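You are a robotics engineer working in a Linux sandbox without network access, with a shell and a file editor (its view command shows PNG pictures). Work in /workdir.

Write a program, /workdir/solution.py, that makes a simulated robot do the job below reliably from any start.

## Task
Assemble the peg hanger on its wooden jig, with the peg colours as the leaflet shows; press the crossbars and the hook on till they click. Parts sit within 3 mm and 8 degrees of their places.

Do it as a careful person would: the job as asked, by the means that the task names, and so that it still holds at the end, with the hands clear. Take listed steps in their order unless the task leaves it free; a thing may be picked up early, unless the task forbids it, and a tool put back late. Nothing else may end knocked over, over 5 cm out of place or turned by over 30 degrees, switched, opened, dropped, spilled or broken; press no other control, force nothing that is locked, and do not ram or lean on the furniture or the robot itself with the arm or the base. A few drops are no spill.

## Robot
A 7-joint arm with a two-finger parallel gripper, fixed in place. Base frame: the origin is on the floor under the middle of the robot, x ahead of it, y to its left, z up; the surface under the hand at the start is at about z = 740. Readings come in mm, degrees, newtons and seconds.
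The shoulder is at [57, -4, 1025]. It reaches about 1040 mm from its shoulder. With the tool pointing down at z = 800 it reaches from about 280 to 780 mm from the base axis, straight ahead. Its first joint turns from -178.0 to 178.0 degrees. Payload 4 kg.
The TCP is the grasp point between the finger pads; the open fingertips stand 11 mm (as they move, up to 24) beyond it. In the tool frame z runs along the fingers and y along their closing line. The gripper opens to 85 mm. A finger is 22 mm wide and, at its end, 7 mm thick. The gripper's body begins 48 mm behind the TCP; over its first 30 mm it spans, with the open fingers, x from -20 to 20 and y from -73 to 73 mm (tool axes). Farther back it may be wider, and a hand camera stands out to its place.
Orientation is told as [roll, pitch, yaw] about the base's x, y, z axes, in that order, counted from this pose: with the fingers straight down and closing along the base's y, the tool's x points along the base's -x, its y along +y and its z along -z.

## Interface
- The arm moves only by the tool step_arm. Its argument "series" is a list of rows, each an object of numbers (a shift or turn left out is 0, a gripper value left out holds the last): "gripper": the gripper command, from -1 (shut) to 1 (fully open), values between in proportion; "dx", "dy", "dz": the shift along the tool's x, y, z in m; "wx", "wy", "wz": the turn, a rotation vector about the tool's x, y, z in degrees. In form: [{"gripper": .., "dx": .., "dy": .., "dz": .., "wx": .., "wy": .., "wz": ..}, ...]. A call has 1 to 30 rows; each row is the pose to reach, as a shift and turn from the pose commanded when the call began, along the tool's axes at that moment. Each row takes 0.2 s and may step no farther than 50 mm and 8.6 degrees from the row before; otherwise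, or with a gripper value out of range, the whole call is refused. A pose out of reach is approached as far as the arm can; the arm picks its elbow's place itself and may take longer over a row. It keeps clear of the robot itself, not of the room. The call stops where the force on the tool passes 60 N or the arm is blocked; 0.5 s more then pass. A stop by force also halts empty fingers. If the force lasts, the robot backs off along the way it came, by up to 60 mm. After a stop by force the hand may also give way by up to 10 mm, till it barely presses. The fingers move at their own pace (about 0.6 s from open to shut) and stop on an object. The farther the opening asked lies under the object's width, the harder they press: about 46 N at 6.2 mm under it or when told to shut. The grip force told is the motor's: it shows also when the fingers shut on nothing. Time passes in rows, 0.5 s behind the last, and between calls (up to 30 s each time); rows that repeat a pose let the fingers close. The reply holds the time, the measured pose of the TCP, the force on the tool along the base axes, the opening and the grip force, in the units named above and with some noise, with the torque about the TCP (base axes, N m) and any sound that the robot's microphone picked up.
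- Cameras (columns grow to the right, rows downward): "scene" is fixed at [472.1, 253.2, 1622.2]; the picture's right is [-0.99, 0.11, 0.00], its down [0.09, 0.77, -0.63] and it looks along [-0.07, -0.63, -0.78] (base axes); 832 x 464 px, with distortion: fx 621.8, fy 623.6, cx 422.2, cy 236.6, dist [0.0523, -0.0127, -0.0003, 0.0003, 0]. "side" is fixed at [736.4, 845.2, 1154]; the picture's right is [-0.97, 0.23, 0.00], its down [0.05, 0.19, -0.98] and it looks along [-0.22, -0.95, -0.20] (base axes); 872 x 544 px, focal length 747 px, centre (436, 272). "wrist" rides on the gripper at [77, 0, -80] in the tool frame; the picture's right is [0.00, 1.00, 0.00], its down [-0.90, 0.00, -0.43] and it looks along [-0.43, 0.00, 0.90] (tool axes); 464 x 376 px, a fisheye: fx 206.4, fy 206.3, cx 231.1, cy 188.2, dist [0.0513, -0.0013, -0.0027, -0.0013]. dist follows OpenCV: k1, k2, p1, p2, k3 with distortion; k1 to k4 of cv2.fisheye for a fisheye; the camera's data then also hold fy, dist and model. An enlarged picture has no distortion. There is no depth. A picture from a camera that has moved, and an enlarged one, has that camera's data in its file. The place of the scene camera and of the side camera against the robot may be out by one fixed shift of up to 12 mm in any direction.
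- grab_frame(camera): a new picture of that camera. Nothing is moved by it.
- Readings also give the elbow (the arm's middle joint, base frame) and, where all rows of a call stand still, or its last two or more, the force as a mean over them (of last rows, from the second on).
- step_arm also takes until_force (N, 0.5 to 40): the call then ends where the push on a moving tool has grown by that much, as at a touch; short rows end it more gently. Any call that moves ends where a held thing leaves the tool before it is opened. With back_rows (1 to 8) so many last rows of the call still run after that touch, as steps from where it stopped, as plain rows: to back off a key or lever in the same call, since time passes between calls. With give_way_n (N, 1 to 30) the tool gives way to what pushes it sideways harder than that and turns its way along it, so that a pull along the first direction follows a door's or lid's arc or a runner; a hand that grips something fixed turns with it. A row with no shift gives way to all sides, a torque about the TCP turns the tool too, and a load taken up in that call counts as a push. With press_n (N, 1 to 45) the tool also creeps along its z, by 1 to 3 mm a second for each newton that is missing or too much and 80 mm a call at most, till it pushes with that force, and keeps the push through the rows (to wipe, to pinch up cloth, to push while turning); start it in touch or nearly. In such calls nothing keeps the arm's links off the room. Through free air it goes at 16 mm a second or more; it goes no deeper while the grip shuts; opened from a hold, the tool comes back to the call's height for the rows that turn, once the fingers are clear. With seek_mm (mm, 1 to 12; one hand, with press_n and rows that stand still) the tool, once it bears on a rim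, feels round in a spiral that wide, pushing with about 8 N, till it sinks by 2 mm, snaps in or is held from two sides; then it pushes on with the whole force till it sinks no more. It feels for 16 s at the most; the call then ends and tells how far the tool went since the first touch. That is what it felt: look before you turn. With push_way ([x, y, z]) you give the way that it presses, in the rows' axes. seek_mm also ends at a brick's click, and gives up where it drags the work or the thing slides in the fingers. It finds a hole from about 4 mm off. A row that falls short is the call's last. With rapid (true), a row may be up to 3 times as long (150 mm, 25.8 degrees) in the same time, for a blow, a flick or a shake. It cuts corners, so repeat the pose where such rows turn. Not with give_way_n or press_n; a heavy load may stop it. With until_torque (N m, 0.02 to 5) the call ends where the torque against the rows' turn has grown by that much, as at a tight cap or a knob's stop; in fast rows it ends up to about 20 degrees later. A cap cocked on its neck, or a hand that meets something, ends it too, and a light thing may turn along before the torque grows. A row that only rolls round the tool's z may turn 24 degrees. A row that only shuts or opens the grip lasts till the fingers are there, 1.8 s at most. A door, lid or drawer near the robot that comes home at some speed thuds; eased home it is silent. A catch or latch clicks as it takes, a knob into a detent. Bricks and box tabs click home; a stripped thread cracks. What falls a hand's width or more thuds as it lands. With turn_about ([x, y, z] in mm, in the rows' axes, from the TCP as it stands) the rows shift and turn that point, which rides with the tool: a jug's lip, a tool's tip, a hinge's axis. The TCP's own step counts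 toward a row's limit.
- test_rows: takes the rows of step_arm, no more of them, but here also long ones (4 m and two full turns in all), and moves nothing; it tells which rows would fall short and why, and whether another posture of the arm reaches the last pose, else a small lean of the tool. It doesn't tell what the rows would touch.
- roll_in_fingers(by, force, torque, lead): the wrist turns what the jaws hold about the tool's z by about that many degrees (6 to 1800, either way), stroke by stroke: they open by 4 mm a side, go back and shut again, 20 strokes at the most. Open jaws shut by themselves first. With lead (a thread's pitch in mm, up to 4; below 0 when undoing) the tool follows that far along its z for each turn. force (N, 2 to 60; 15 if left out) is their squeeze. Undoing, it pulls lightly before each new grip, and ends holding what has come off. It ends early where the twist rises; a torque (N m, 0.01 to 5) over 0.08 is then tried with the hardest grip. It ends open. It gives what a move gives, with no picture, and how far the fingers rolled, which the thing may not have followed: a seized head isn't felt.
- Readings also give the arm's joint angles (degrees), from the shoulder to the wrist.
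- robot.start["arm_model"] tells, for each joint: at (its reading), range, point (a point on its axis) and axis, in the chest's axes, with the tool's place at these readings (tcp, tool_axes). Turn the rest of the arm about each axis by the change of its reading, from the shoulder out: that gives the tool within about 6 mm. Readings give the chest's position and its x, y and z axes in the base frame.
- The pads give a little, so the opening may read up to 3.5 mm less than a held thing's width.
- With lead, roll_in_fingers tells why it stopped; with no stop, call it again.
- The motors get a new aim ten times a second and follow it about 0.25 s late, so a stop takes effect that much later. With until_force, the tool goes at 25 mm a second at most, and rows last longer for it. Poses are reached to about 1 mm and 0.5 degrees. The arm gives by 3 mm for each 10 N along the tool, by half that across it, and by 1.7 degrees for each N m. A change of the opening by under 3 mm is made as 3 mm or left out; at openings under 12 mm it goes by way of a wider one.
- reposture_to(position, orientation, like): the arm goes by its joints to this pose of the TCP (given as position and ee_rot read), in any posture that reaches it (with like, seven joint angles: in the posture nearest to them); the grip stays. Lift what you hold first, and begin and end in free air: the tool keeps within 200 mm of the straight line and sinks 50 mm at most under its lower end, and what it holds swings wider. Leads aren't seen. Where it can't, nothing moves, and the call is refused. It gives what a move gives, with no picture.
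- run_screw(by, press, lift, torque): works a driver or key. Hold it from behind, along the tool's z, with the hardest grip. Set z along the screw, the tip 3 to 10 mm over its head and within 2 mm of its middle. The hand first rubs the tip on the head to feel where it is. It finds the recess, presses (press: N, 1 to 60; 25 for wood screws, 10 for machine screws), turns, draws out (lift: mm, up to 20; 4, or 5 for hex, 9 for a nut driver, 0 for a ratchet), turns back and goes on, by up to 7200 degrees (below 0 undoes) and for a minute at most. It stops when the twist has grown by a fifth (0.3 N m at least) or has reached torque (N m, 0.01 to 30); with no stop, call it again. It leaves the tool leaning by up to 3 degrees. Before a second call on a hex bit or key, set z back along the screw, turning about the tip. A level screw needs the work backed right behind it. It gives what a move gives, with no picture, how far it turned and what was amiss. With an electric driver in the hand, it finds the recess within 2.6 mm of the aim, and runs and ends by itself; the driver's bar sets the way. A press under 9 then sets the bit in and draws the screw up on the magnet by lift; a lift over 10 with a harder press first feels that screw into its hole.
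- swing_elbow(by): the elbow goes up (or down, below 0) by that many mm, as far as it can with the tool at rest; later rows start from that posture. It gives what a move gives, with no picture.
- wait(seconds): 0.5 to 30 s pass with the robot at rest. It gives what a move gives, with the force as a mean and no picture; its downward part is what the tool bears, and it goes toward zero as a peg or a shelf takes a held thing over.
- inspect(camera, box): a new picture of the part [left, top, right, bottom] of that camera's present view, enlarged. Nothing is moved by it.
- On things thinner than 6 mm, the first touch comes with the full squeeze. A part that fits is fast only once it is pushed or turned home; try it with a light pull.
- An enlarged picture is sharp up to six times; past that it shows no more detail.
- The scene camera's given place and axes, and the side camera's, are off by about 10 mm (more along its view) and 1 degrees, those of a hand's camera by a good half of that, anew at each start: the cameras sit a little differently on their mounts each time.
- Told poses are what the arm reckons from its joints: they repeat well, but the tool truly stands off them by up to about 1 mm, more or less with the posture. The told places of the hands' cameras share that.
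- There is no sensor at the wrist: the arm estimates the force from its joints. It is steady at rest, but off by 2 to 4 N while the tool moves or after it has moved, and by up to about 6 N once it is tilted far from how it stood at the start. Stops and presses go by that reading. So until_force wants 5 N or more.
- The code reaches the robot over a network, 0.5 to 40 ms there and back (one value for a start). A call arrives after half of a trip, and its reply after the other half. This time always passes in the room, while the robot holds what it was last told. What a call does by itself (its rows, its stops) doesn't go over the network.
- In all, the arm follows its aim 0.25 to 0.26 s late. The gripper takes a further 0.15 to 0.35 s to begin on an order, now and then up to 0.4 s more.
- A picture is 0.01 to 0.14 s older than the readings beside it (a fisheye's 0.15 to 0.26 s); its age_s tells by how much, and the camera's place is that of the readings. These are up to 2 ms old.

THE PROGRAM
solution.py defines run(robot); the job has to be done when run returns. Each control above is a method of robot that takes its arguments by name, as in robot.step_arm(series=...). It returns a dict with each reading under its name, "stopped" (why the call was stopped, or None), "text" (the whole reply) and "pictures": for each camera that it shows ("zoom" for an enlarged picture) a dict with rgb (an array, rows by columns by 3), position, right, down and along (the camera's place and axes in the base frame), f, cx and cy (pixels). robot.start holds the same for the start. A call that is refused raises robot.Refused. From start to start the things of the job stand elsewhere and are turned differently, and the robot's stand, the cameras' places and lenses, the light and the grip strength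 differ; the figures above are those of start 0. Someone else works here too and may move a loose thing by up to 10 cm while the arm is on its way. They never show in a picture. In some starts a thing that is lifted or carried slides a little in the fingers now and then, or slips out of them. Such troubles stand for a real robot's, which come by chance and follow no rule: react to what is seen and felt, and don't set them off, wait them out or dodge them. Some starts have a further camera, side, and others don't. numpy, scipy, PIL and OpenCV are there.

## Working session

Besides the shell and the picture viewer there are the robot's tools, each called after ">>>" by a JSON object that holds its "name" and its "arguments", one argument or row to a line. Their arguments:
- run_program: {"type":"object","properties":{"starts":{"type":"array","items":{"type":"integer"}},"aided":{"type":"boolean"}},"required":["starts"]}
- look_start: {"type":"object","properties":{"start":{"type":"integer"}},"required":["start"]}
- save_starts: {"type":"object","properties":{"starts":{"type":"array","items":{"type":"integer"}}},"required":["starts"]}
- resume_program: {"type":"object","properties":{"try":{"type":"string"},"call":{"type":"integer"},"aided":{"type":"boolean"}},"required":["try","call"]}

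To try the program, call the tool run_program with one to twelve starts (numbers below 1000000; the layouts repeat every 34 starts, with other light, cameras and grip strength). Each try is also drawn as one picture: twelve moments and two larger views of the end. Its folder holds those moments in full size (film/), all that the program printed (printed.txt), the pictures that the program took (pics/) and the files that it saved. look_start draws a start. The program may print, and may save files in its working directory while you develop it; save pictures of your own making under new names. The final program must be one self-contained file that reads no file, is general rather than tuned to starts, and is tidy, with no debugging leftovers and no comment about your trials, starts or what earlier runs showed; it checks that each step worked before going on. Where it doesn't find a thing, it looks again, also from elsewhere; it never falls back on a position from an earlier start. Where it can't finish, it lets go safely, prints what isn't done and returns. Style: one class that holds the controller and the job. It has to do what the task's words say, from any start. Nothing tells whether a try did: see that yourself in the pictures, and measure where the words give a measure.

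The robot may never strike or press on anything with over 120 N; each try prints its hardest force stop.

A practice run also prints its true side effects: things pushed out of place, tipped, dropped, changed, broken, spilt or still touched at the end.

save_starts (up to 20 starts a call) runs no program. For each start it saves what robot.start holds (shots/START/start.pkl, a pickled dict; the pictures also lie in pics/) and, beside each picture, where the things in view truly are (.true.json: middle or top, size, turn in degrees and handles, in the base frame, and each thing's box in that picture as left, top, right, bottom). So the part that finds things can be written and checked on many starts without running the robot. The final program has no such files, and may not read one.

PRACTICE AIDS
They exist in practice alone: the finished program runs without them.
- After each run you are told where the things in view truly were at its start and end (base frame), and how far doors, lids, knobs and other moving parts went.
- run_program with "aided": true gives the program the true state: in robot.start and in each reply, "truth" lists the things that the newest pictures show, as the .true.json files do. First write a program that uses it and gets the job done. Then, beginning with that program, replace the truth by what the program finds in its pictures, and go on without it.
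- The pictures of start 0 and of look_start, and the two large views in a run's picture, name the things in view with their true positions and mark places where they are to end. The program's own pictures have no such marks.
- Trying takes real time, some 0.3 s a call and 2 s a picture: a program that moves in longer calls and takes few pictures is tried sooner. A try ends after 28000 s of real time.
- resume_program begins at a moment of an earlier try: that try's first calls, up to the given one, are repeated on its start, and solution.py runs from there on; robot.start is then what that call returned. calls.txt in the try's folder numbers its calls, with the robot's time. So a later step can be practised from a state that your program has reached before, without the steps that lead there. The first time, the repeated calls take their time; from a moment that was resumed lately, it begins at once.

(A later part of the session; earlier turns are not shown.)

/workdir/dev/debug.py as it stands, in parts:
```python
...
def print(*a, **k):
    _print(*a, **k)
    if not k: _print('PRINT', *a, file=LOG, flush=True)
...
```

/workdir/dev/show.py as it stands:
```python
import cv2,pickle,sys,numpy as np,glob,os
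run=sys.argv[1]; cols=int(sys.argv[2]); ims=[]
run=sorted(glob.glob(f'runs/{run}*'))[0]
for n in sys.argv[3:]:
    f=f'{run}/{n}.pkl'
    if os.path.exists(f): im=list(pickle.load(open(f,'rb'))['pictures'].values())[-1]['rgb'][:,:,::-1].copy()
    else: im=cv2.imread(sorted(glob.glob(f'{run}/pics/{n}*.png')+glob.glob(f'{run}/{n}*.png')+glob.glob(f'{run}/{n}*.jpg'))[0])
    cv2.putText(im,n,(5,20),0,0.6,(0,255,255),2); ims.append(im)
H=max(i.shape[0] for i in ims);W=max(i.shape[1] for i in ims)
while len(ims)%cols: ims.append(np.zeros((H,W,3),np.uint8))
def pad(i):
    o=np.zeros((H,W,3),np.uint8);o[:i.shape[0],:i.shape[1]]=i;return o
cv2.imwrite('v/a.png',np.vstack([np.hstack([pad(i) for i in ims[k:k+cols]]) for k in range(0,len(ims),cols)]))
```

>>> {"name": "run_program", "arguments": {
  "starts": [485,486,487,488,489,490,491,492,493,494,495,496]
}}

```text
start 485: the program ran to its end; ended at 795 s after 446 calls; force stops 1, the hardest at 60 N; side effects: none; picture: runs/077_start485/film.png
truly, at the start (base frame, mm): hanger spine middle [641.0, -249.0, 754.0], turned 117.0 degrees; red peg middle [237.0, -590.0, 779.0], turned -135.0 degrees; red peg middle [237.0, -534.0, 779.0], turned -135.0 degrees; red peg middle [209.0, -675.0, 779.0], turned -135.0 degrees; red peg middle [209.0, -619.0, 779.0], turned -135.0 degrees; yellow peg middle [152.0, -619.0, 779.0], turned -135.0 degrees; yellow peg middle [293.0, -590.0, 779.0], turned -135.0 degrees; yellow peg middle [209.0, -562.0, 779.0], turned -135.0 degrees; yellow peg middle [237.0, -647.0, 779.0], turned -135.0 degrees; blue peg middle [265.0, -619.0, 779.0], turned -135.0 degrees; blue peg middle [180.0, -590.0, 779.0], turned -135.0 degrees; blue peg middle [265.0, -562.0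, 779.0], turned -135.0 degrees; blue peg middle [180.0, -647.0, 779.0], turned -135.0 degrees; white crossbar middle [345.0, -389.0, 744.0], turned 153.0 degrees; white crossbar middle [586.0, -316.0, 744.0], turned -127.0 degrees; white crossbar middle [468.0, -305.0, 744.0], turned 63.0 degrees
truly, at the end (base frame, mm): hanger spine middle [431.0, -467.0, 824.0], turned 45.0 degrees; red peg middle [508.0, -438.0, 805.0], turned -135.0 degrees; red peg middle [533.0, -463.0, 805.0], turned -135.0 degrees; red peg middle [437.0, -366.0, 805.0], turned -137.0 degrees; red peg middle [461.0, -391.0, 805.0], turned -135.0 degrees; yellow peg middle [384.0, -419.0, 805.0], turned -136.0 degrees; yellow peg middle [480.0, -515.0, 805.0], turned -135.0 degrees; yellow peg middle [455.0, -490.0, 805.0], turned -134.0 degrees; yellow peg middle [408.0, -444.0, 805.0], turned -134.0 degrees; blue peg middle [401.0, -544.0, 805.0], turned -135.0 degrees; blue peg middle [355.0, -497.0, 805.0], turned -136.0 degrees; blue peg middle [427.0, -568.0, 805.0], turned -135.0 degrees; blue peg middle [331.0, -472.0, 805.0], turned -135.0 degrees; white crossbar middle [484.0, -414.0, 824.0], turned -135.0 degrees; white crossbar middle [378.0, -520.0, 824.0], turned -135.0 degrees; white crossbar middle [431.0, -467.0, 824.0], turned 45.0 degrees
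the spine is not where it should be
The hanger is assembled.

start 486: the program ran to its end; ended at 851 s after 476 calls; force stops 0; side effects: none; picture: runs/077_start486/film.png
truly, at the start (base frame, mm): hanger spine middle [770.0, -324.0, 754.0], turned 96.0 degrees; red peg middle [237.0, -590.0, 779.0], turned -135.0 degrees; red peg middle [237.0, -534.0, 779.0], turned -135.0 degrees; red peg middle [209.0, -675.0, 779.0], turned -135.0 degrees; red peg middle [209.0, -619.0, 779.0], turned -135.0 degrees; yellow peg middle [152.0, -619.0, 779.0], turned -135.0 degrees; yellow peg middle [294.0, -590.0, 779.0], turned -135.0 degrees; yellow peg middle [209.0, -562.0, 779.0], turned -135.0 degrees; yellow peg middle [237.0, -647.0, 779.0], turned -135.0 degrees; blue peg middle [265.0, -619.0, 779.0], turned -135.0 degrees; blue peg middle [181.0, -590.0, 779.0], turned -135.0 degrees; blue peg middle [265.0, -562.0, 779.0], turned -135.0 degrees; blue peg middle [181.0, -647.0, 779.0], turned -135.0 degrees; white crossbar middle [559.0, -357.0, 744.0], turned -124.0 degrees; white crossbar middle [607.0, -311.0, 744.0], turned -135.0 degrees; white crossbar middle [483.0, -250.0, 744.0], turned 142.0 degrees
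truly, at the end (base frame, mm): hanger spine middle [432.0, -467.0, 824.0], turned 45.0 degrees; red peg middle [508.0, -437.0, 805.0], turned -135.0 degrees; red peg middle [533.0, -462.0, 805.0], turned -135.0 degrees; red peg middle [436.0, -366.0, 805.0], turned -135.0 degrees; red peg middle [461.0, -391.0, 805.0], turned -135.0 degrees; yellow peg middle [383.0, -419.0, 805.0], turned -136.0 degrees; yellow peg middle [479.0, -515.0, 805.0], turned -135.0 degrees; yellow peg middle [455.0, -491.0, 805.0], turned -135.0 degrees; yellow peg middle [408.0, -444.0, 805.0], turned -136.0 degrees; blue peg middle [402.0, -544.0, 805.0], turned -135.0 degrees; blue peg middle [355.0, -497.0, 805.0], turned -134.0 degrees; blue peg middle [427.0, -568.0, 805.0], turned -134.0 degrees; blue peg middle [330.0, -472.0, 805.0], turned -134.0 degrees; white crossbar middle [432.0, -467.0, 824.0], turned -135.0 degrees; white crossbar middle [379.0, -520.0, 824.0], turned -135.0 degrees; white crossbar middle [485.0, -414.0, 824.0], turned 45.0 degrees
the arm was stopped on its way (stopped in row 3: the held thing left the tool; the commanded pose is now the measured one)
the hook is not where it should be
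The hanger is assembled.

start 487: the program ran to its end; ended at 772 s after 430 calls; force stops 0; side effects: none; picture: runs/077_start487/film.png
truly, at the start (base frame, mm): hanger spine middle [731.0, -212.0, 754.0], turned -44.0 degrees; red peg middle [272.0, -555.0, 779.0], turned -135.0 degrees; red peg middle [272.0, -498.0, 779.0], turned -135.0 degrees; red peg middle [244.0, -640.0, 779.0], turned -135.0 degrees; red peg middle [244.0, -583.0, 779.0], turned -135.0 degrees; yellow peg middle [188.0, -583.0, 779.0], turned -135.0 degrees; yellow peg middle [329.0, -555.0, 779.0], turned -135.0 degrees; yellow peg middle [244.0, -527.0, 779.0], turned -135.0 degrees; yellow peg middle [272.0, -612.0, 779.0], turned -135.0 degrees; blue peg middle [301.0, -583.0, 779.0], turned -135.0 degrees; blue peg middle [216.0, -555.0, 779.0], turned -135.0 degrees; blue peg middle [301.0, -527.0, 779.0], turned -135.0 degrees; blue peg middle [216.0, -612.0, 779.0], turned -135.0 degrees; white crossbar middle [425.0, -337.0, 744.0], turned 139.0 degrees; white crossbar middle [536.0, -274.0, 744.0], turned -128.0 degrees; white crossbar middle [617.0, -236.0, 744.0], turned 69.0 degrees
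truly, at the end (base frame, mm): hanger spine middle [467.0, -431.0, 824.0], turned -135.0 degrees; red peg middle [544.0, -402.0, 805.0], turned -135.0 degrees; red peg middle [568.0, -427.0, 805.0], turned -135.0 degrees; red peg middle [473.0, -330.0, 805.0], turned -134.0 degrees; red peg middle [497.0, -355.0, 805.0], turned -134.0 degrees; yellow peg middle [419.0, -384.0, 805.0], turned -135.0 degrees; yellow peg middle [516.0, -479.0, 805.0], turned -135.0 degrees; yellow peg middle [491.0, -455.0, 805.0], turned -135.0 degrees; yellow peg middle [444.0, -408.0, 805.0], turned -135.0 degrees; blue peg middle [438.0, -508.0, 805.0], turned -135.0 degrees; blue peg middle [391.0, -461.0, 805.0], turned -135.0 degrees; blue peg middle [462.0, -533.0, 805.0], turned -135.0 degrees; blue peg middle [367.0, -436.0, 805.0], turned -135.0 degrees; white crossbar middle [521.0, -378.0, 824.0], turned -135.0 degrees; white crossbar middle [467.0, -431.0, 824.0], turned -135.0 degrees; white crossbar middle [414.0, -484.0, 824.0], turned 45.0 degrees
the fingers have missed the spine
The hanger is assembled.

start 488: the program ran to its end; ended at 844 s after 458 calls; force stops 0; side effects: none; picture: runs/077_start488/film.png
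truly, at the start (base frame, mm): hanger spine middle [735.0, -242.0, 754.0], turned -64.0 degrees; red peg middle [272.0, -626.0, 779.0], turned -135.0 degrees; red peg middle [272.0, -569.0, 779.0], turned -135.0 degrees; red peg middle [244.0, -711.0, 779.0], turned -135.0 degrees; red peg middle [244.0, -654.0, 779.0], turned -135.0 degrees; yellow peg middle [188.0, -654.0, 779.0], turned -135.0 degrees; yellow peg middle [329.0, -626.0, 779.0], turned -135.0 degrees; yellow peg middle [244.0, -597.0, 779.0], turned -135.0 degrees; yellow peg middle [273.0, -682.0, 779.0], turned -135.0 degrees; blue peg middle [301.0, -654.0, 779.0], turned -135.0 degrees; blue peg middle [216.0, -626.0, 779.0], turned -135.0 degrees; blue peg middle [301.0, -597.0, 779.0], turned -135.0 degrees; blue peg middle [216.0, -682.0, 779.0], turned -135.0 degrees; white crossbar middle [591.0, -378.0, 744.0], turned -135.0 degrees; white crossbar middle [626.0, -343.0, 744.0], turned -135.0 degrees; white crossbar middle [661.0, -307.0, 744.0], turned -135.0 degrees
truly, at the end (base frame, mm): hanger spine middle [467.0, -503.0, 824.0], turned -135.0 degrees; red peg middle [543.0, -473.0, 805.0], turned -132.0 degrees; red peg middle [568.0, -498.0, 805.0], turned -136.0 degrees; red peg middle [472.0, -402.0, 805.0], turned -136.0 degrees; red peg middle [496.0, -426.0, 805.0], turned -133.0 degrees; yellow peg middle [444.0, -479.0, 805.0], turned -135.0 degrees; yellow peg middle [515.0, -551.0, 805.0], turned -135.0 degrees; yellow peg middle [490.0, -526.0, 805.0], turned -135.0 degrees; yellow peg middle [419.0, -454.0, 805.0], turned -137.0 degrees; blue peg middle [391.0, -532.0, 805.0], turned -134.0 degrees; blue peg middle [437.0, -579.0, 805.0], turned 45.0 degrees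; blue peg middle [462.0, -603.0, 805.0], turned -135.0 degrees; blue peg middle [366.0, -507.0, 805.0], turned -135.0 degrees; white crossbar middle [414.0, -556.0, 824.0], turned -135.0 degrees; white crossbar middle [520.0, -449.0, 824.0], turned -135.0 degrees; white crossbar middle [467.0, -503.0, 824.0], turned -135.0 degrees
the arm was stopped on its way (stopped in row 6: the held thing left the tool; the commanded pose is now the measured one)
The hanger is assembled.

start 489: the program ran to its end; ended at 806 s after 426 calls; force stops 0; side effects: none; picture: runs/077_start489/film.png
truly, at the start (base frame, mm): hanger spine middle [672.0, -111.0, 754.0], turned 152.0 degrees; red peg middle [237.0, -520.0, 779.0], turned -135.0 degrees; red peg middle [237.0, -463.0, 779.0], turned -135.0 degrees; red peg middle [209.0, -604.0, 779.0], turned -135.0 degrees; red peg middle [209.0, -548.0, 779.0], turned -135.0 degrees; yellow peg middle [152.0, -548.0, 779.0], turned -135.0 degrees; yellow peg middle [294.0, -520.0, 779.0], turned -135.0 degrees; yellow peg middle [209.0, -491.0, 779.0], turned -135.0 degrees; yellow peg middle [237.0, -576.0, 779.0], turned -135.0 degrees; blue peg middle [265.0, -548.0, 779.0], turned -135.0 degrees; blue peg middle [181.0, -520.0, 779.0], turned -135.0 degrees; blue peg middle [265.0, -491.0, 779.0], turned -135.0 degrees; blue peg middle [181.0, -576.0, 779.0], turned -135.0 degrees; white crossbar middle [506.0, -267.0, 744.0], turned -129.0 degrees; white crossbar middle [565.0, -234.0, 744.0], turned -130.0 degrees; white crossbar middle [588.0, -183.0, 744.0], turned -134.0 degrees
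truly, at the end (base frame, mm): hanger spine middle [431.0, -396.0, 824.0], turned 45.0 degrees; red peg middle [508.0, -367.0, 805.0], turned -135.0 degrees; red peg middle [533.0, -391.0, 805.0], turned -135.0 degrees; red peg middle [436.0, -295.0, 805.0], turned -135.0 degrees; red peg middle [461.0, -320.0, 805.0], turned -136.0 degrees; yellow peg middle [383.0, -349.0, 805.0], turned -135.0 degrees; yellow peg middle [479.0, -444.0, 805.0], turned -135.0 degrees; yellow peg middle [455.0, -420.0, 805.0], turned -135.0 degrees; yellow peg middle [408.0, -373.0, 805.0], turned -134.0 degrees; blue peg middle [402.0, -473.0, 805.0], turned -135.0 degrees; blue peg middle [355.0, -426.0, 805.0], turned -135.0 degrees; blue peg middle [427.0, -498.0, 805.0], turned -135.0 degrees; blue peg middle [330.0, -401.0, 805.0], turned -134.0 degrees; white crossbar middle [484.0, -343.0, 824.0], turned -135.0 degrees; white crossbar middle [431.0, -396.0, 824.0], turned -135.0 degrees; white crossbar middle [378.0, -450.0, 824.0], turned -135.0 degrees
The hanger is assembled.

start 490: the program ran to its end; ended at 849 s after 453 calls; force stops 0; side effects: none; picture: runs/077_start490/film.png
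truly, at the start (base frame, mm): hanger spine middle [646.0, -101.0, 754.0], turned 137.0 degrees; red peg middle [237.0, -449.0, 779.0], turned -135.0 degrees; red peg middle [237.0, -392.0, 779.0], turned -135.0 degrees; red peg middle [209.0, -534.0, 779.0], turned -135.0 degrees; red peg middle [209.0, -477.0, 779.0], turned -135.0 degrees; yellow peg middle [152.0, -477.0, 779.0], turned -135.0 degrees; yellow peg middle [294.0, -449.0, 779.0], turned -135.0 degrees; yellow peg middle [209.0, -421.0, 779.0], turned -135.0 degrees; yellow peg middle [237.0, -505.0, 779.0], turned -135.0 degrees; blue peg middle [265.0, -477.0, 779.0], turned -135.0 degrees; blue peg middle [180.0, -449.0, 779.0], turned -135.0 degrees; blue peg middle [265.0, -421.0, 779.0], turned -135.0 degrees; blue peg middle [181.0, -506.0, 779.0], turned -135.0 degrees; white crossbar middle [318.0, -291.0, 744.0], turned -22.0 degrees; white crossbar middle [549.0, -139.0, 744.0], turned -128.0 degrees; white crossbar middle [626.0, -131.0, 744.0], turned -135.0 degrees
truly, at the end (base frame, mm): hanger spine middle [432.0, -325.0, 824.0], turned 45.0 degrees; red peg middle [533.0, -320.0, 805.0], turned -132.0 degrees; red peg middle [437.0, -224.0, 805.0], turned -135.0 degrees; red peg middle [461.0, -249.0, 805.0], turned -135.0 degrees; red peg middle [509.0, -295.0, 805.0], turned -135.0 degrees; yellow peg middle [409.0, -302.0, 805.0], turned -135.0 degrees; yellow peg middle [480.0, -373.0, 805.0], turned -135.0 degrees; yellow peg middle [384.0, -277.0, 805.0], turned -135.0 degrees; yellow peg middle [456.0, -348.0, 805.0], turned -135.0 degrees; blue peg middle [403.0, -401.0, 805.0], turned -135.0 degrees; blue peg middle [356.0, -355.0, 805.0], turned -135.0 degrees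; blue peg middle [427.0, -426.0, 805.0], turned -135.0 degrees; blue peg middle [331.0, -330.0, 805.0], turned -135.0 degrees; white crossbar middle [485.0, -272.0, 824.0], turned 45.0 degrees; white crossbar middle [379.0, -378.0, 824.0], turned -135.0 degrees; white crossbar middle [432.0, -325.0, 824.0], turned -135.0 degrees
the fingers have missed the crossbar
The hanger is assembled.

start 491: the program ran to its end; ended at 2101 s after 1085 calls; force stops 0; side effects: none; picture: runs/077_start491/film.png
truly, at the start (base frame, mm): hanger spine middle [789.0, -200.0, 754.0], turned 132.0 degrees; red peg middle [308.0, -520.0, 779.0], turned -135.0 degrees; red peg middle [308.0, -463.0, 779.0], turned -135.0 degrees; red peg middle [280.0, -604.0, 779.0], turned -135.0 degrees; red peg middle [280.0, -548.0, 779.0], turned -135.0 degrees; yellow peg middle [223.0, -548.0, 779.0], turned -135.0 degrees; yellow peg middle [364.0, -520.0, 779.0], turned -135.0 degrees; yellow peg middle [280.0, -491.0, 779.0], turned -135.0 degrees; yellow peg middle [308.0, -576.0, 779.0], turned -135.0 degrees; blue peg middle [336.0, -548.0, 779.0], turned -135.0 degrees; blue peg middle [251.0, -520.0, 779.0], turned -135.0 degrees; blue peg middle [336.0, -491.0, 779.0], turned -135.0 degrees; blue peg middle [251.0, -576.0, 779.0], turned -135.0 degrees; white crossbar middle [440.0, -287.0, 744.0], turned 160.0 degrees; white crossbar middle [582.0, -230.0, 744.0], turned -138.0 degrees; white crossbar middle [659.0, -215.0, 744.0], turned -124.0 degrees
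truly, at the end (base frame, mm): hanger spine middle [503.0, -396.0, 824.0], turned 45.0 degrees; red peg middle [604.0, -391.0, 805.0], turned -135.0 degrees; red peg middle [507.0, -295.0, 805.0], turned -135.0 degrees; red peg middle [532.0, -320.0, 805.0], turned -135.0 degrees; red peg middle [579.0, -366.0, 805.0], turned -135.0 degrees; yellow peg middle [479.0, -373.0, 805.0], turned -135.0 degrees; yellow peg middle [455.0, -349.0, 805.0], turned -135.0 degrees; yellow peg middle [551.0, -444.0, 805.0], turned -135.0 degrees; yellow peg middle [526.0, -420.0, 805.0], turned -135.0 degrees; blue peg middle [474.0, -473.0, 805.0], turned -135.0 degrees; blue peg middle [426.0, -426.0, 805.0], turned -137.0 degrees; blue peg middle [499.0, -497.0, 805.0], turned -135.0 degrees; blue peg middle [401.0, -401.0, 805.0], turned -135.0 degrees; white crossbar middle [556.0, -343.0, 824.0], turned -135.0 degrees; white crossbar middle [450.0, -449.0, 824.0], turned -135.0 degrees; white crossbar middle [503.0, -396.0, 824.0], turned -135.0 degrees
the arm was stopped on its way (stopped in row 12: the held thing left the tool; the commanded pose is now the measured one)
the red peg is out of sight
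the red peg is not where it should be
the arm was stopped on its way (stopped in row 9: the held thing left the tool; the commanded pose is now the measured one)
the blue peg is out of sight
The hanger is assembled.

start 492: the program ran to its end; ended at 1072 s after 555 calls; force stops 0; side effects: none; picture: runs/077_start492/film.png
truly, at the start (base frame, mm): hanger spine middle [736.0, -246.0, 754.0], turned -41.0 degrees; red peg middle [308.0, -590.0, 779.0], turned -135.0 degrees; red peg middle [308.0, -534.0, 779.0], turned -135.0 degrees; red peg middle [280.0, -675.0, 779.0], turned -135.0 degrees; red peg middle [280.0, -619.0, 779.0], turned -135.0 degrees; yellow peg middle [223.0, -619.0, 779.0], turned -135.0 degrees; yellow peg middle [364.0, -590.0, 779.0], turned -135.0 degrees; yellow peg middle [280.0, -562.0, 779.0], turned -135.0 degrees; yellow peg middle [308.0, -647.0, 779.0], turned -135.0 degrees; blue peg middle [336.0, -619.0, 779.0], turned -135.0 degrees; blue peg middle [251.0, -590.0, 779.0], turned -135.0 degrees; blue peg middle [336.0, -562.0, 779.0], turned -135.0 degrees; blue peg middle [251.0, -647.0, 779.0], turned -135.0 degrees; white crossbar middle [598.0, -347.0, 744.0], turned -117.0 degrees; white crossbar middle [647.0, -297.0, 744.0], turned -138.0 degrees; white crossbar middle [682.0, -268.0, 744.0], turned -136.0 degrees
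truly, at the end (base frame, mm): hanger spine middle [502.0, -467.0, 824.0], turned -135.0 degrees; red peg middle [579.0, -437.0, 805.0], turned -135.0 degrees; red peg middle [603.0, -462.0, 805.0], turned -135.0 degrees; red peg middle [532.0, -391.0, 805.0], turned -134.0 degrees; red peg middle [507.0, -365.0, 805.0], turned -135.0 degrees; yellow peg middle [479.0, -444.0, 805.0], turned -135.0 degrees; yellow peg middle [551.0, -515.0, 805.0], turned -134.0 degrees; yellow peg middle [525.0, -490.0, 805.0], turned -135.0 degrees; yellow peg middle [455.0, -419.0, 805.0], turned -136.0 degrees; blue peg middle [472.0, -543.0, 805.0], turned 46.0 degrees; blue peg middle [426.0, -496.0, 805.0], turned -133.0 degrees; blue peg middle [497.0, -568.0, 805.0], turned -135.0 degrees; blue peg middle [402.0, -472.0, 805.0], turned -135.0 degrees; white crossbar middle [555.0, -414.0, 824.0], turned -135.0 degrees; white crossbar middle [502.0, -467.0, 824.0], turned -135.0 degrees; white crossbar middle [449.0, -520.0, 824.0], turned -135.0 degrees
the arm was stopped on its way (stopped in row 9: the held thing left the tool; the commanded pose is now the measured one)
the arm was stopped on its way (stopped in row 21: the held thing left the tool; the commanded pose is now the measured one)
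the fingers have missed the red peg
The hanger is assembled.

start 493: the program ran to its end; ended at 763 s after 434 calls; force stops 0; side effects: none; picture: runs/077_start493/film.png
truly, at the start (base frame, mm): hanger spine middle [613.0, -253.0, 754.0], turned -44.0 degrees; red peg middle [202.0, -555.0, 779.0], turned -135.0 degrees; red peg middle [202.0, -498.0, 779.0], turned -135.0 degrees; red peg middle [173.0, -640.0, 779.0], turned -135.0 degrees; red peg middle [173.0, -583.0, 779.0], turned -135.0 degrees; yellow peg middle [117.0, -583.0, 779.0], turned -135.0 degrees; yellow peg middle [258.0, -555.0, 779.0], turned -135.0 degrees; yellow peg middle [173.0, -527.0, 779.0], turned -135.0 degrees; yellow peg middle [202.0, -612.0, 779.0], turned -135.0 degrees; blue peg middle [230.0, -583.0, 779.0], turned -135.0 degrees; blue peg middle [145.0, -555.0, 779.0], turned -135.0 degrees; blue peg middle [230.0, -527.0, 779.0], turned -135.0 degrees; blue peg middle [145.0, -612.0, 779.0], turned -135.0 degrees; white crossbar middle [510.0, -318.0, 744.0], turned -139.0 degrees; white crossbar middle [559.0, -271.0, 744.0], turned -131.0 degrees; white crossbar middle [359.0, -275.0, 744.0], turned -40.0 degrees
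truly, at the end (base frame, mm): hanger spine middle [397.0, -431.0, 824.0], turned -135.0 degrees; red peg middle [473.0, -402.0, 805.0], turned -135.0 degrees; red peg middle [498.0, -427.0, 805.0], turned -135.0 degrees; red peg middle [402.0, -330.0, 805.0], turned -135.0 degrees; red peg middle [427.0, -355.0, 805.0], turned -135.0 degrees; yellow peg middle [349.0, -383.0, 805.0], turned -135.0 degrees; yellow peg middle [445.0, -479.0, 805.0], turned -135.0 degrees; yellow peg middle [420.0, -455.0, 805.0], turned -135.0 degrees; yellow peg middle [374.0, -408.0, 805.0], turned -135.0 degrees; blue peg middle [367.0, -508.0, 805.0], turned -135.0 degrees; blue peg middle [320.0, -461.0, 805.0], turned -135.0 degrees; blue peg middle [392.0, -532.0, 805.0], turned -135.0 degrees; blue peg middle [296.0, -436.0, 805.0], turned -135.0 degrees; white crossbar middle [397.0, -431.0, 824.0], turned -135.0 degrees; white crossbar middle [450.0, -378.0, 824.0], turned -135.0 degrees; white crossbar middle [344.0, -484.0, 824.0], turned 45.0 degrees
The hanger is assembled.

start 494: the program ran to its end; ended at 753 s after 416 calls; force stops 0; side effects: none; picture: runs/077_start494/film.png
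truly, at the start (base frame, mm): hanger spine middle [537.0, -169.0, 754.0], turned -47.0 degrees; red peg middle [131.0, -555.0, 779.0], turned -135.0 degrees; red peg middle [131.0, -498.0, 779.0], turned -135.0 degrees; red peg middle [103.0, -640.0, 779.0], turned -135.0 degrees; red peg middle [103.0, -583.0, 779.0], turned -135.0 degrees; yellow peg middle [46.0, -583.0, 779.0], turned -135.0 degrees; yellow peg middle [188.0, -555.0, 779.0], turned -135.0 degrees; yellow peg middle [103.0, -527.0, 779.0], turned -135.0 degrees; yellow peg middle [131.0, -612.0, 779.0], turned -135.0 degrees; blue peg middle [159.0, -583.0, 779.0], turned -135.0 degrees; blue peg middle [74.0, -555.0, 779.0], turned -135.0 degrees; blue peg middle [159.0, -527.0, 779.0], turned -135.0 degrees; blue peg middle [74.0, -612.0, 779.0], turned -135.0 degrees; white crossbar middle [249.0, -342.0, 744.0], turned -42.0 degrees; white crossbar middle [439.0, -276.0, 744.0], turned -142.0 degrees; white crossbar middle [565.0, -277.0, 744.0], turned 53.0 degrees
truly, at the end (base frame, mm): hanger spine middle [325.0, -432.0, 824.0], turned -135.0 degrees; red peg middle [402.0, -403.0, 805.0], turned -135.0 degrees; red peg middle [426.0, -427.0, 805.0], turned -135.0 degrees; red peg middle [330.0, -331.0, 805.0], turned -136.0 degrees; red peg middle [355.0, -355.0, 805.0], turned -135.0 degrees; yellow peg middle [277.0, -384.0, 805.0], turned -137.0 degrees; yellow peg middle [373.0, -480.0, 805.0], turned -136.0 degrees; yellow peg middle [349.0, -455.0, 805.0], turned -135.0 degrees; yellow peg middle [302.0, -409.0, 805.0], turned -131.0 degrees; blue peg middle [296.0, -508.0, 805.0], turned -134.0 degrees; blue peg middle [249.0, -462.0, 805.0], turned -135.0 degrees;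 blue peg middle [321.0, -533.0, 805.0], turned -137.0 degrees; blue peg middle [224.0, -437.0, 805.0], turned -134.0 degrees; white crossbar middle [272.0, -485.0, 824.0], turned 45.0 degrees; white crossbar middle [325.0, -432.0, 824.0], turned -135.0 degrees; white crossbar middle [378.0, -379.0, 824.0], turned 45.0 degrees
The hanger is assembled.

start 495: the program ran to its end; ended at 854 s after 465 calls; force stops 0; side effects: none; picture: runs/077_start495/film.png
truly, at the start (base frame, mm): hanger spine middle [744.0, -119.0, 754.0], turned 171.0 degrees; red peg middle [308.0, -520.0, 779.0], turned -135.0 degrees; red peg middle [308.0, -463.0, 779.0], turned -135.0 degrees; red peg middle [280.0, -604.0, 779.0], turned -135.0 degrees; red peg middle [280.0, -548.0, 779.0], turned -135.0 degrees; yellow peg middle [223.0, -548.0, 779.0], turned -135.0 degrees; yellow peg middle [364.0, -520.0, 779.0], turned -135.0 degrees; yellow peg middle [280.0, -491.0, 779.0], turned -135.0 degrees; yellow peg middle [308.0, -576.0, 779.0], turned -135.0 degrees; blue peg middle [336.0, -548.0, 779.0], turned -135.0 degrees; blue peg middle [251.0, -520.0, 779.0], turned -135.0 degrees; blue peg middle [336.0, -491.0, 779.0], turned -135.0 degrees; blue peg middle [251.0, -576.0, 779.0], turned -135.0 degrees; white crossbar middle [633.0, -283.0, 744.0], turned -134.0 degrees; white crossbar middle [661.0, -237.0, 744.0], turned -135.0 degrees; white crossbar middle [545.0, -174.0, 744.0], turned -57.0 degrees
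truly, at the end (base frame, mm): hanger spine middle [502.0, -396.0, 824.0], turned 45.0 degrees; red peg middle [578.0, -367.0, 805.0], turned -135.0 degrees; red peg middle [603.0, -392.0, 805.0], turned -135.0 degrees; red peg middle [507.0, -295.0, 805.0], turned -135.0 degrees; red peg middle [532.0, -320.0, 805.0], turned -135.0 degrees; yellow peg middle [454.0, -349.0, 805.0], turned -138.0 degrees; yellow peg middle [550.0, -444.0, 805.0], turned -135.0 degrees; yellow peg middle [525.0, -420.0, 805.0], turned -135.0 degrees; yellow peg middle [479.0, -373.0, 805.0], turned -135.0 degrees; blue peg middle [472.0, -473.0, 805.0], turned -135.0 degrees; blue peg middle [426.0, -426.0, 805.0], turned -138.0 degrees; blue peg middle [497.0, -498.0, 805.0], turned -134.0 degrees; blue peg middle [401.0, -401.0, 805.0], turned -135.0 degrees; white crossbar middle [449.0, -450.0, 824.0], turned -135.0 degrees; white crossbar middle [502.0, -396.0, 824.0], turned -135.0 degrees; white crossbar middle [555.0, -343.0, 824.0], turned -135.0 degrees
the arm was stopped on its way (stopped in row 3: the held thing left the tool; the commanded pose is now the measured one)
The hanger is assembled.

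start 496: the program ran to its end; ended at 740 s after 418 calls; force stops 0; side effects: none; picture: runs/077_start496/film.png
truly, at the start (base frame, mm): hanger spine middle [747.0, -153.0, 754.0], turned -45.0 degrees; red peg middle [308.0, -520.0, 779.0], turned -135.0 degrees; red peg middle [308.0, -463.0, 779.0], turned -135.0 degrees; red peg middle [280.0, -604.0, 779.0], turned -135.0 degrees; red peg middle [280.0, -548.0, 779.0], turned -135.0 degrees; yellow peg middle [223.0, -548.0, 779.0], turned -135.0 degrees; yellow peg middle [364.0, -520.0, 779.0], turned -135.0 degrees; yellow peg middle [280.0, -491.0, 779.0], turned -135.0 degrees; yellow peg middle [308.0, -576.0, 779.0], turned -135.0 degrees; blue peg middle [336.0, -548.0, 779.0], turned -135.0 degrees; blue peg middle [251.0, -520.0, 779.0], turned -135.0 degrees; blue peg middle [336.0, -491.0, 779.0], turned -135.0 degrees; blue peg middle [251.0, -576.0, 779.0], turned -135.0 degrees; white crossbar middle [520.0, -261.0, 744.0], turned 131.0 degrees; white crossbar middle [659.0, -234.0, 744.0], turned -137.0 degrees; white crossbar middle [681.0, -170.0, 744.0], turned -138.0 degrees
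truly, at the end (base frame, mm): hanger spine middle [502.0, -396.0, 824.0], turned -135.0 degrees; red peg middle [579.0, -366.0, 805.0], turned -135.0 degrees; red peg middle [603.0, -391.0, 805.0], turned -132.0 degrees; red peg middle [507.0, -296.0, 805.0], turned -135.0 degrees; red peg middle [532.0, -320.0, 805.0], turned -134.0 degrees; yellow peg middle [454.0, -349.0, 805.0], turned -133.0 degrees; yellow peg middle [550.0, -444.0, 805.0], turned -135.0 degrees; yellow peg middle [526.0, -420.0, 805.0], turned -135.0 degrees; yellow peg middle [479.0, -374.0, 805.0], turned -135.0 degrees; blue peg middle [473.0, -473.0, 805.0], turned -135.0 degrees; blue peg middle [426.0, -426.0, 805.0], turned -135.0 degrees; blue peg middle [498.0, -497.0, 805.0], turned -134.0 degrees; blue peg middle [400.0, -402.0, 805.0], turned -135.0 degrees; white crossbar middle [555.0, -343.0, 824.0], turned -135.0 degrees; white crossbar middle [502.0, -396.0, 824.0], turned -135.0 degrees; white crossbar middle [449.0, -450.0, 824.0], turned -135.0 degrees
The hanger is assembled.
```

```bash
cd /workdir; python /tmp/ends.py 077; cat /tmp/ends.py; grep -n -i "stop" runs/077_start485/calls.txt | head; head -5 runs/077_start485/calls.txt
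```

```text
import sys,glob,cv2,numpy as np,os
sys.path.insert(0,'dev'); from geo import tile
ims=[]
for d in sorted(glob.glob(f'runs/{sys.argv[1]}*')):
    if 'is assembled' not in open(d+'/printed.txt').read(): continue
    fs=sorted(glob.glob(d+'/pics/*_zoom.png'),key=lambda f:int(os.path.basename(f).split('_')[0]))
    im=cv2.imread(fs[-3]); h,w=im.shape[:2]
    im=cv2.resize(im,(420,int(420*h/w)))
    cv2.putText(im,d[-3:],(5,22),0,0.8,(0,255,255),2); ims.append(im)
tile(ims,4)
1 5.5 s step_arm
2 6.2 s step_arm
3 6.2 s inspect
4 8.7 s step_arm
5 8.7 s inspect
```

View /workdir/v/a.png

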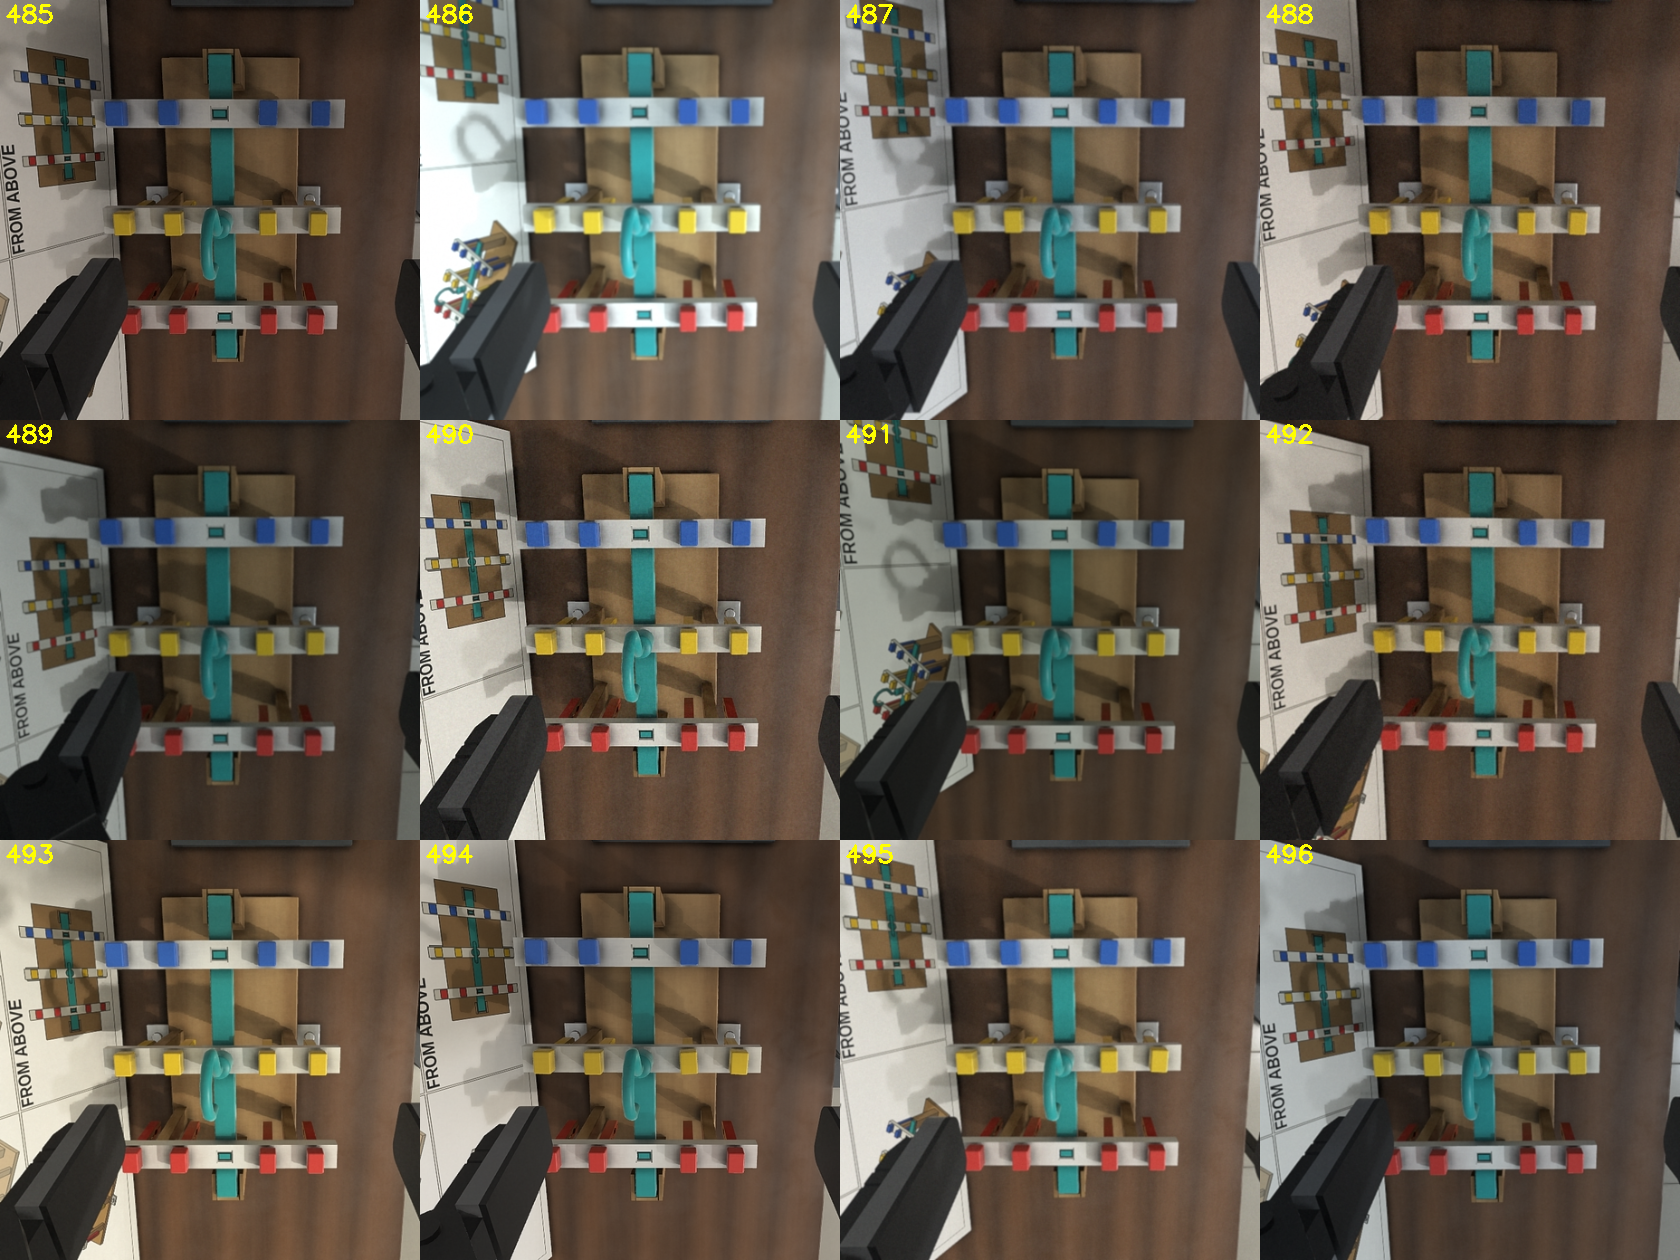

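```bash
cd /workdir; ls runs/077_start485; sed -n 36,130p runs/077_start485/calls.txt | awk '{printf "%s:%s:%s ", $1,$2,substr($4,1,1)}'; echo; cat runs/077_start485/printed.txt; cat /tmp/show.py; ls runs/077_start485/pics | grep zoom.png | head -40 | tr '\n' ' '
```

```text
calls.txt
film
film.png
pics
printed.txt
solution.py
36:54.8:s 37:54.8:i 38:66.2:s 39:66.3:i 40:69.9:s 41:70.0:i 42:72.3:s 43:74.9:s 44:75.0:i 45:77.2:s 46:77.2:i 47:79.4:s 48:79.4:i 49:81.4:s 50:81.5:i 51:83.9:s 52:83.9:i 53:85.9:s 54:85.9:i 55:88.3:s 56:88.4:i 57:90.2:s 58:90.3:i 59:92.6:s 60:92.6:i 61:106.1:s 62:106.1:i 63:107.3:s 64:111.3:s 65:112.8:s 66:114.7:s 67:119.6:s 68:119.6:i 69:119.7:i 70:120.9:s 71:122.0:s 72:123.2:s 73:125.5:s 74:127.6:s 75:128.4:s 76:129.9:s 77:132.1:s 78:132.1:i 79:136.3:s 80:136.4:i 81:141.3:s 82:141.3:i 83:142.5:s 84:146.4:s 85:148.2:s 86:150.1:s 87:153.9:s 88:154.0:i 89:154.1:i 90:155.2:s 91:157.6:s 92:160.5:s 93:161.7:s 94:162.8:s 95:163.9:s 96:165.1:s 97:166.2:s 98:167.3:s 99:169.3:s 100:171.4:s 101:171.5:i 102:175.3:s 103:176.5:s 104:181.3:s 105:182.4:s 106:183.6:s 107:184.7:s 108:186.3:s 109:187.0:s 110:188.8:s 111:192.8:s 112:192.8:i 113:194.0:s 114:197.9:s 115:199.5:s 116:201.2:s 117:203.6:s 118:203.7:i 119:203.7:i 120:204.9:s 121:207.2:s 122:209.6:s 123:210.4:s 124:211.9:s 125:214.1:s 126:214.1:i 127:218.1:s 128:219.3:s 129:224.1:s 130:225.2:s 
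the spine is not where it should be
The hanger is assembled.
import sys,glob,cv2
sys.path.insert(0,'dev'); from geo import tile
d=glob.glob(f'runs/{sys.argv[1]}*')[0]; cols=int(sys.argv[2]); ims=[]
for n in sys.argv[3:]:
    im=cv2.imread(f'{d}/pics/{int(n):03d}_zoom.png'); h,w=im.shape[:2]; W=1600//cols
    s=W/max(h,w); im=cv2.resize(im,None,fx=s,fy=s); cv2.putText(im,n,(5,22),0,0.8,(0,255,255),2); ims.append(im)
tile(ims,cols)
004_zoom.png 006_zoom.png 009_zoom.png 011_zoom.png 014_zoom.png 016_zoom.png 019_zoom.png 021_zoom.png 024_zoom.png 027_zoom.png 029_zoom.png 031_zoom.png 034_zoom.png 036_zoom.png 038_zoom.png 041_zoom.png 043_zoom.png 045_zoom.png 048_zoom.png 050_zoom.png 054_zoom.png 056_zoom.png 059_zoom.png 061_zoom.png 063_zoom.png 066_zoom.png 068_zoom.png 070_zoom.png 073_zoom.png 076_zoom.png 084_zoom.png 085_zoom.png 095_zoom.png 098_zoom.png 100_zoom.png 107_zoom.png 108_zoom.png 122_zoom.png 135_zoom.png 142_zoom.png 
```

View /workdir/runs/077_start485/film.png

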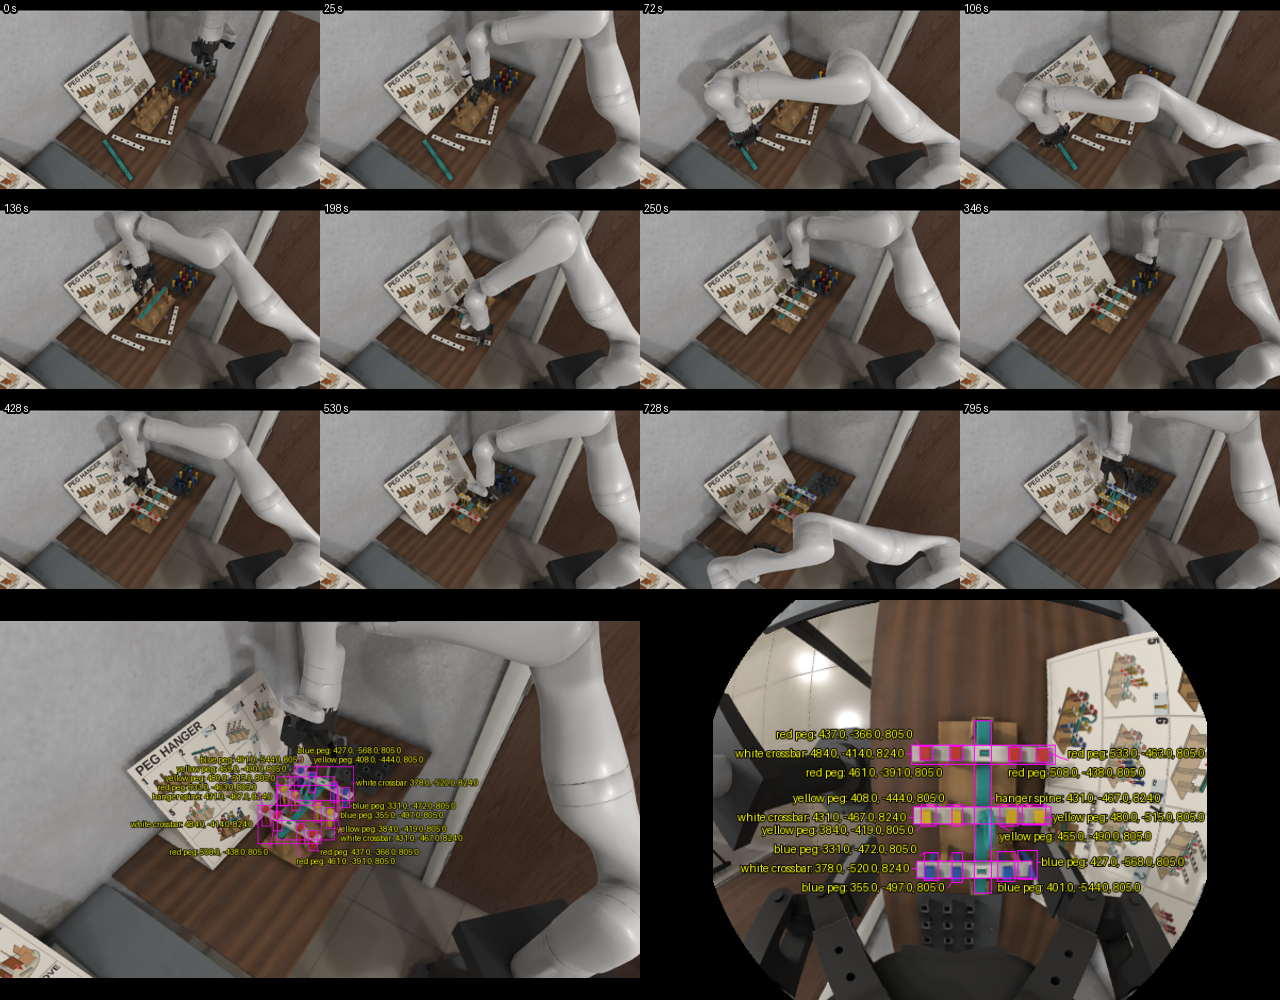

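```bash
cd /workdir; cat > solution.py <<'E'
def run(robot):
    print(robot.start.get("stopped"), robot.start.get("position"), robot.start.get("wrist_force"), robot.start.get("heard"), robot.start.get("opening"))
E
sed -n 130,446p runs/077_start485/calls.txt | awk 'NR>1{d=$2-p; printf "%s:%.1f%s ", $1,d,substr($4,1,1)} {p=$2}' | cut -c1-3500
```

```text
131:1.1s 132:1.2s 133:1.7s 134:0.9s 135:1.8s 136:4.6s 137:0.0i 138:1.2s 139:4.2s 140:1.5s 141:2.0s 142:3.0s 143:0.0i 144:0.1i 145:1.2s 146:2.3s 147:2.8s 148:1.1s 149:1.2s 150:1.1s 151:1.2s 152:1.1s 153:0.9s 154:2.0s 155:2.2s 156:5.3s 157:0.0i 158:1.2s 159:4.2s 160:1.7s 161:2.0s 162:3.4s 163:0.0i 164:1.2s 165:2.5s 166:1.2s 167:0.0i 168:1.2s 169:1.1s 170:1.2s 171:1.9s 172:0.1i 173:1.3s 174:0.1i 175:3.8s 176:1.5s 177:2.0s 178:0.0i 179:4.0s 180:0.1i 181:1.2s 182:4.1s 183:1.5s 184:2.0s 185:3.4s 186:0.0i 187:1.2s 188:2.8s 189:1.2s 190:0.0i 191:1.2s 192:1.1s 193:2.4s 194:3.7s 195:1.6s 196:1.9s 197:0.0i 198:3.8s 199:0.0i 200:1.2s 201:4.2s 202:1.3s 203:1.9s 204:3.6s 205:0.1i 206:1.1s 207:2.7s 208:1.2s 209:0.0i 210:1.2s 211:1.1s 212:2.4s 213:3.7s 214:1.6s 215:2.1s 216:0.0i 217:3.6s 218:0.1i 219:1.1s 220:4.2s 221:1.5s 222:2.0s 223:3.6s 224:0.1i 225:1.1s 226:2.7s 227:1.2s 228:0.0i 229:1.2s 230:2.0s 231:0.0i 232:1.4s 233:0.0i 234:3.8s 235:1.4s 236:1.9s 237:0.0i 238:4.7s 239:0.0i 240:1.2s 241:4.2s 242:1.5s 243:2.0s 244:2.8s 245:0.0i 246:1.2s 247:2.8s 248:1.1s 249:0.1i 250:1.2s 251:1.9s 252:0.0i 253:1.4s 254:0.0i 255:3.8s 256:1.6s 257:2.1s 258:0.1i 259:3.8s 260:0.0i 261:1.2s 262:3.9s 263:1.6s 264:1.9s 265:3.2s 266:0.1i 267:1.1s 268:2.8s 269:1.1s 270:0.1i 271:1.2s 272:2.3s 273:3.7s 274:1.4s 275:2.1s 276:0.1i 277:3.4s 278:0.0i 279:1.2s 280:4.0s 281:1.5s 282:2.0s 283:3.1s 284:0.1i 285:1.2s 286:2.9s 287:1.1s 288:0.0i 289:1.2s 290:1.2s 291:2.3s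 292:3.8s 293:1.5s 294:2.0s 295:0.0i 296:3.2s 297:0.0i 298:1.2s 299:1.2s 300:4.1s 301:1.7s 302:2.0s 303:3.4s 304:0.0i 305:1.2s 306:2.8s 307:1.2s 308:0.0i 309:1.2s 310:2.0s 311:0.0i 312:1.4s 313:0.0i 314:3.8s 315:1.5s 316:2.2s 317:0.0i 318:4.0s 319:0.1i 320:1.2s 321:3.9s 322:1.6s 323:1.9s 324:2.6s 325:0.0i 326:1.2s 327:3.3s 328:1.1s 329:0.1i 330:1.1s 331:2.0s 332:0.0i 333:1.4s 334:0.0i 335:3.8s 336:1.6s 337:1.9s 338:0.0i 339:3.5s 340:0.0i 341:1.2s 342:4.2s 343:1.7s 344:1.9s 345:2.6s 346:0.1i 347:1.1s 348:3.0s 349:1.1s 350:0.1i 351:1.2s 352:1.1s 353:2.4s 354:3.7s 355:1.4s 356:1.9s 357:0.0i 358:3.7s 359:0.0i 360:1.2s 361:4.2s 362:1.5s 363:1.9s 364:2.8s 365:0.1i 366:1.2s 367:2.9s 368:1.1s 369:0.0i 370:1.3s 371:2.3s 372:3.7s 373:1.6s 374:2.1s 375:0.1i 376:3.0s 377:0.0i 378:1.2s 379:4.0s 380:1.5s 381:1.9s 382:3.0s 383:0.1i 384:1.2s 385:2.6s 386:1.1s 387:0.0i 388:1.3s 389:1.9s 390:0.0i 391:1.4s 392:0.1i 393:3.7s 394:1.6s 395:1.9s 396:0.1i 397:22.3s 398:0.1i 399:1.2s 400:1.1s 401:4.0s 402:1.5s 403:2.0s 404:5.3s 405:4.0s 406:0.9s 407:1.5s 408:2.2s 409:13.2s 410:0.0i 411:1.2s 412:1.2s 413:3.9s 414:1.6s 415:1.9s 416:5.4s 417:2.4s 418:4.1s 419:1.0s 420:1.5s 421:2.2s 422:6.1s 423:1.1s 424:0.1i 425:1.2s 426:4.1s 427:1.6s 428:1.9s 429:5.2s 430:0.0i 431:0.1i 432:1.2s 433:2.4s 434:2.3s 435:1.2s 436:1.1s 437:1.1s 438:1.0s 439:1.7s 440:2.2s 441:1.7s 442:0.1i 443:4.6s 444:0.0i 445:4.6s 446:0.1i 
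```

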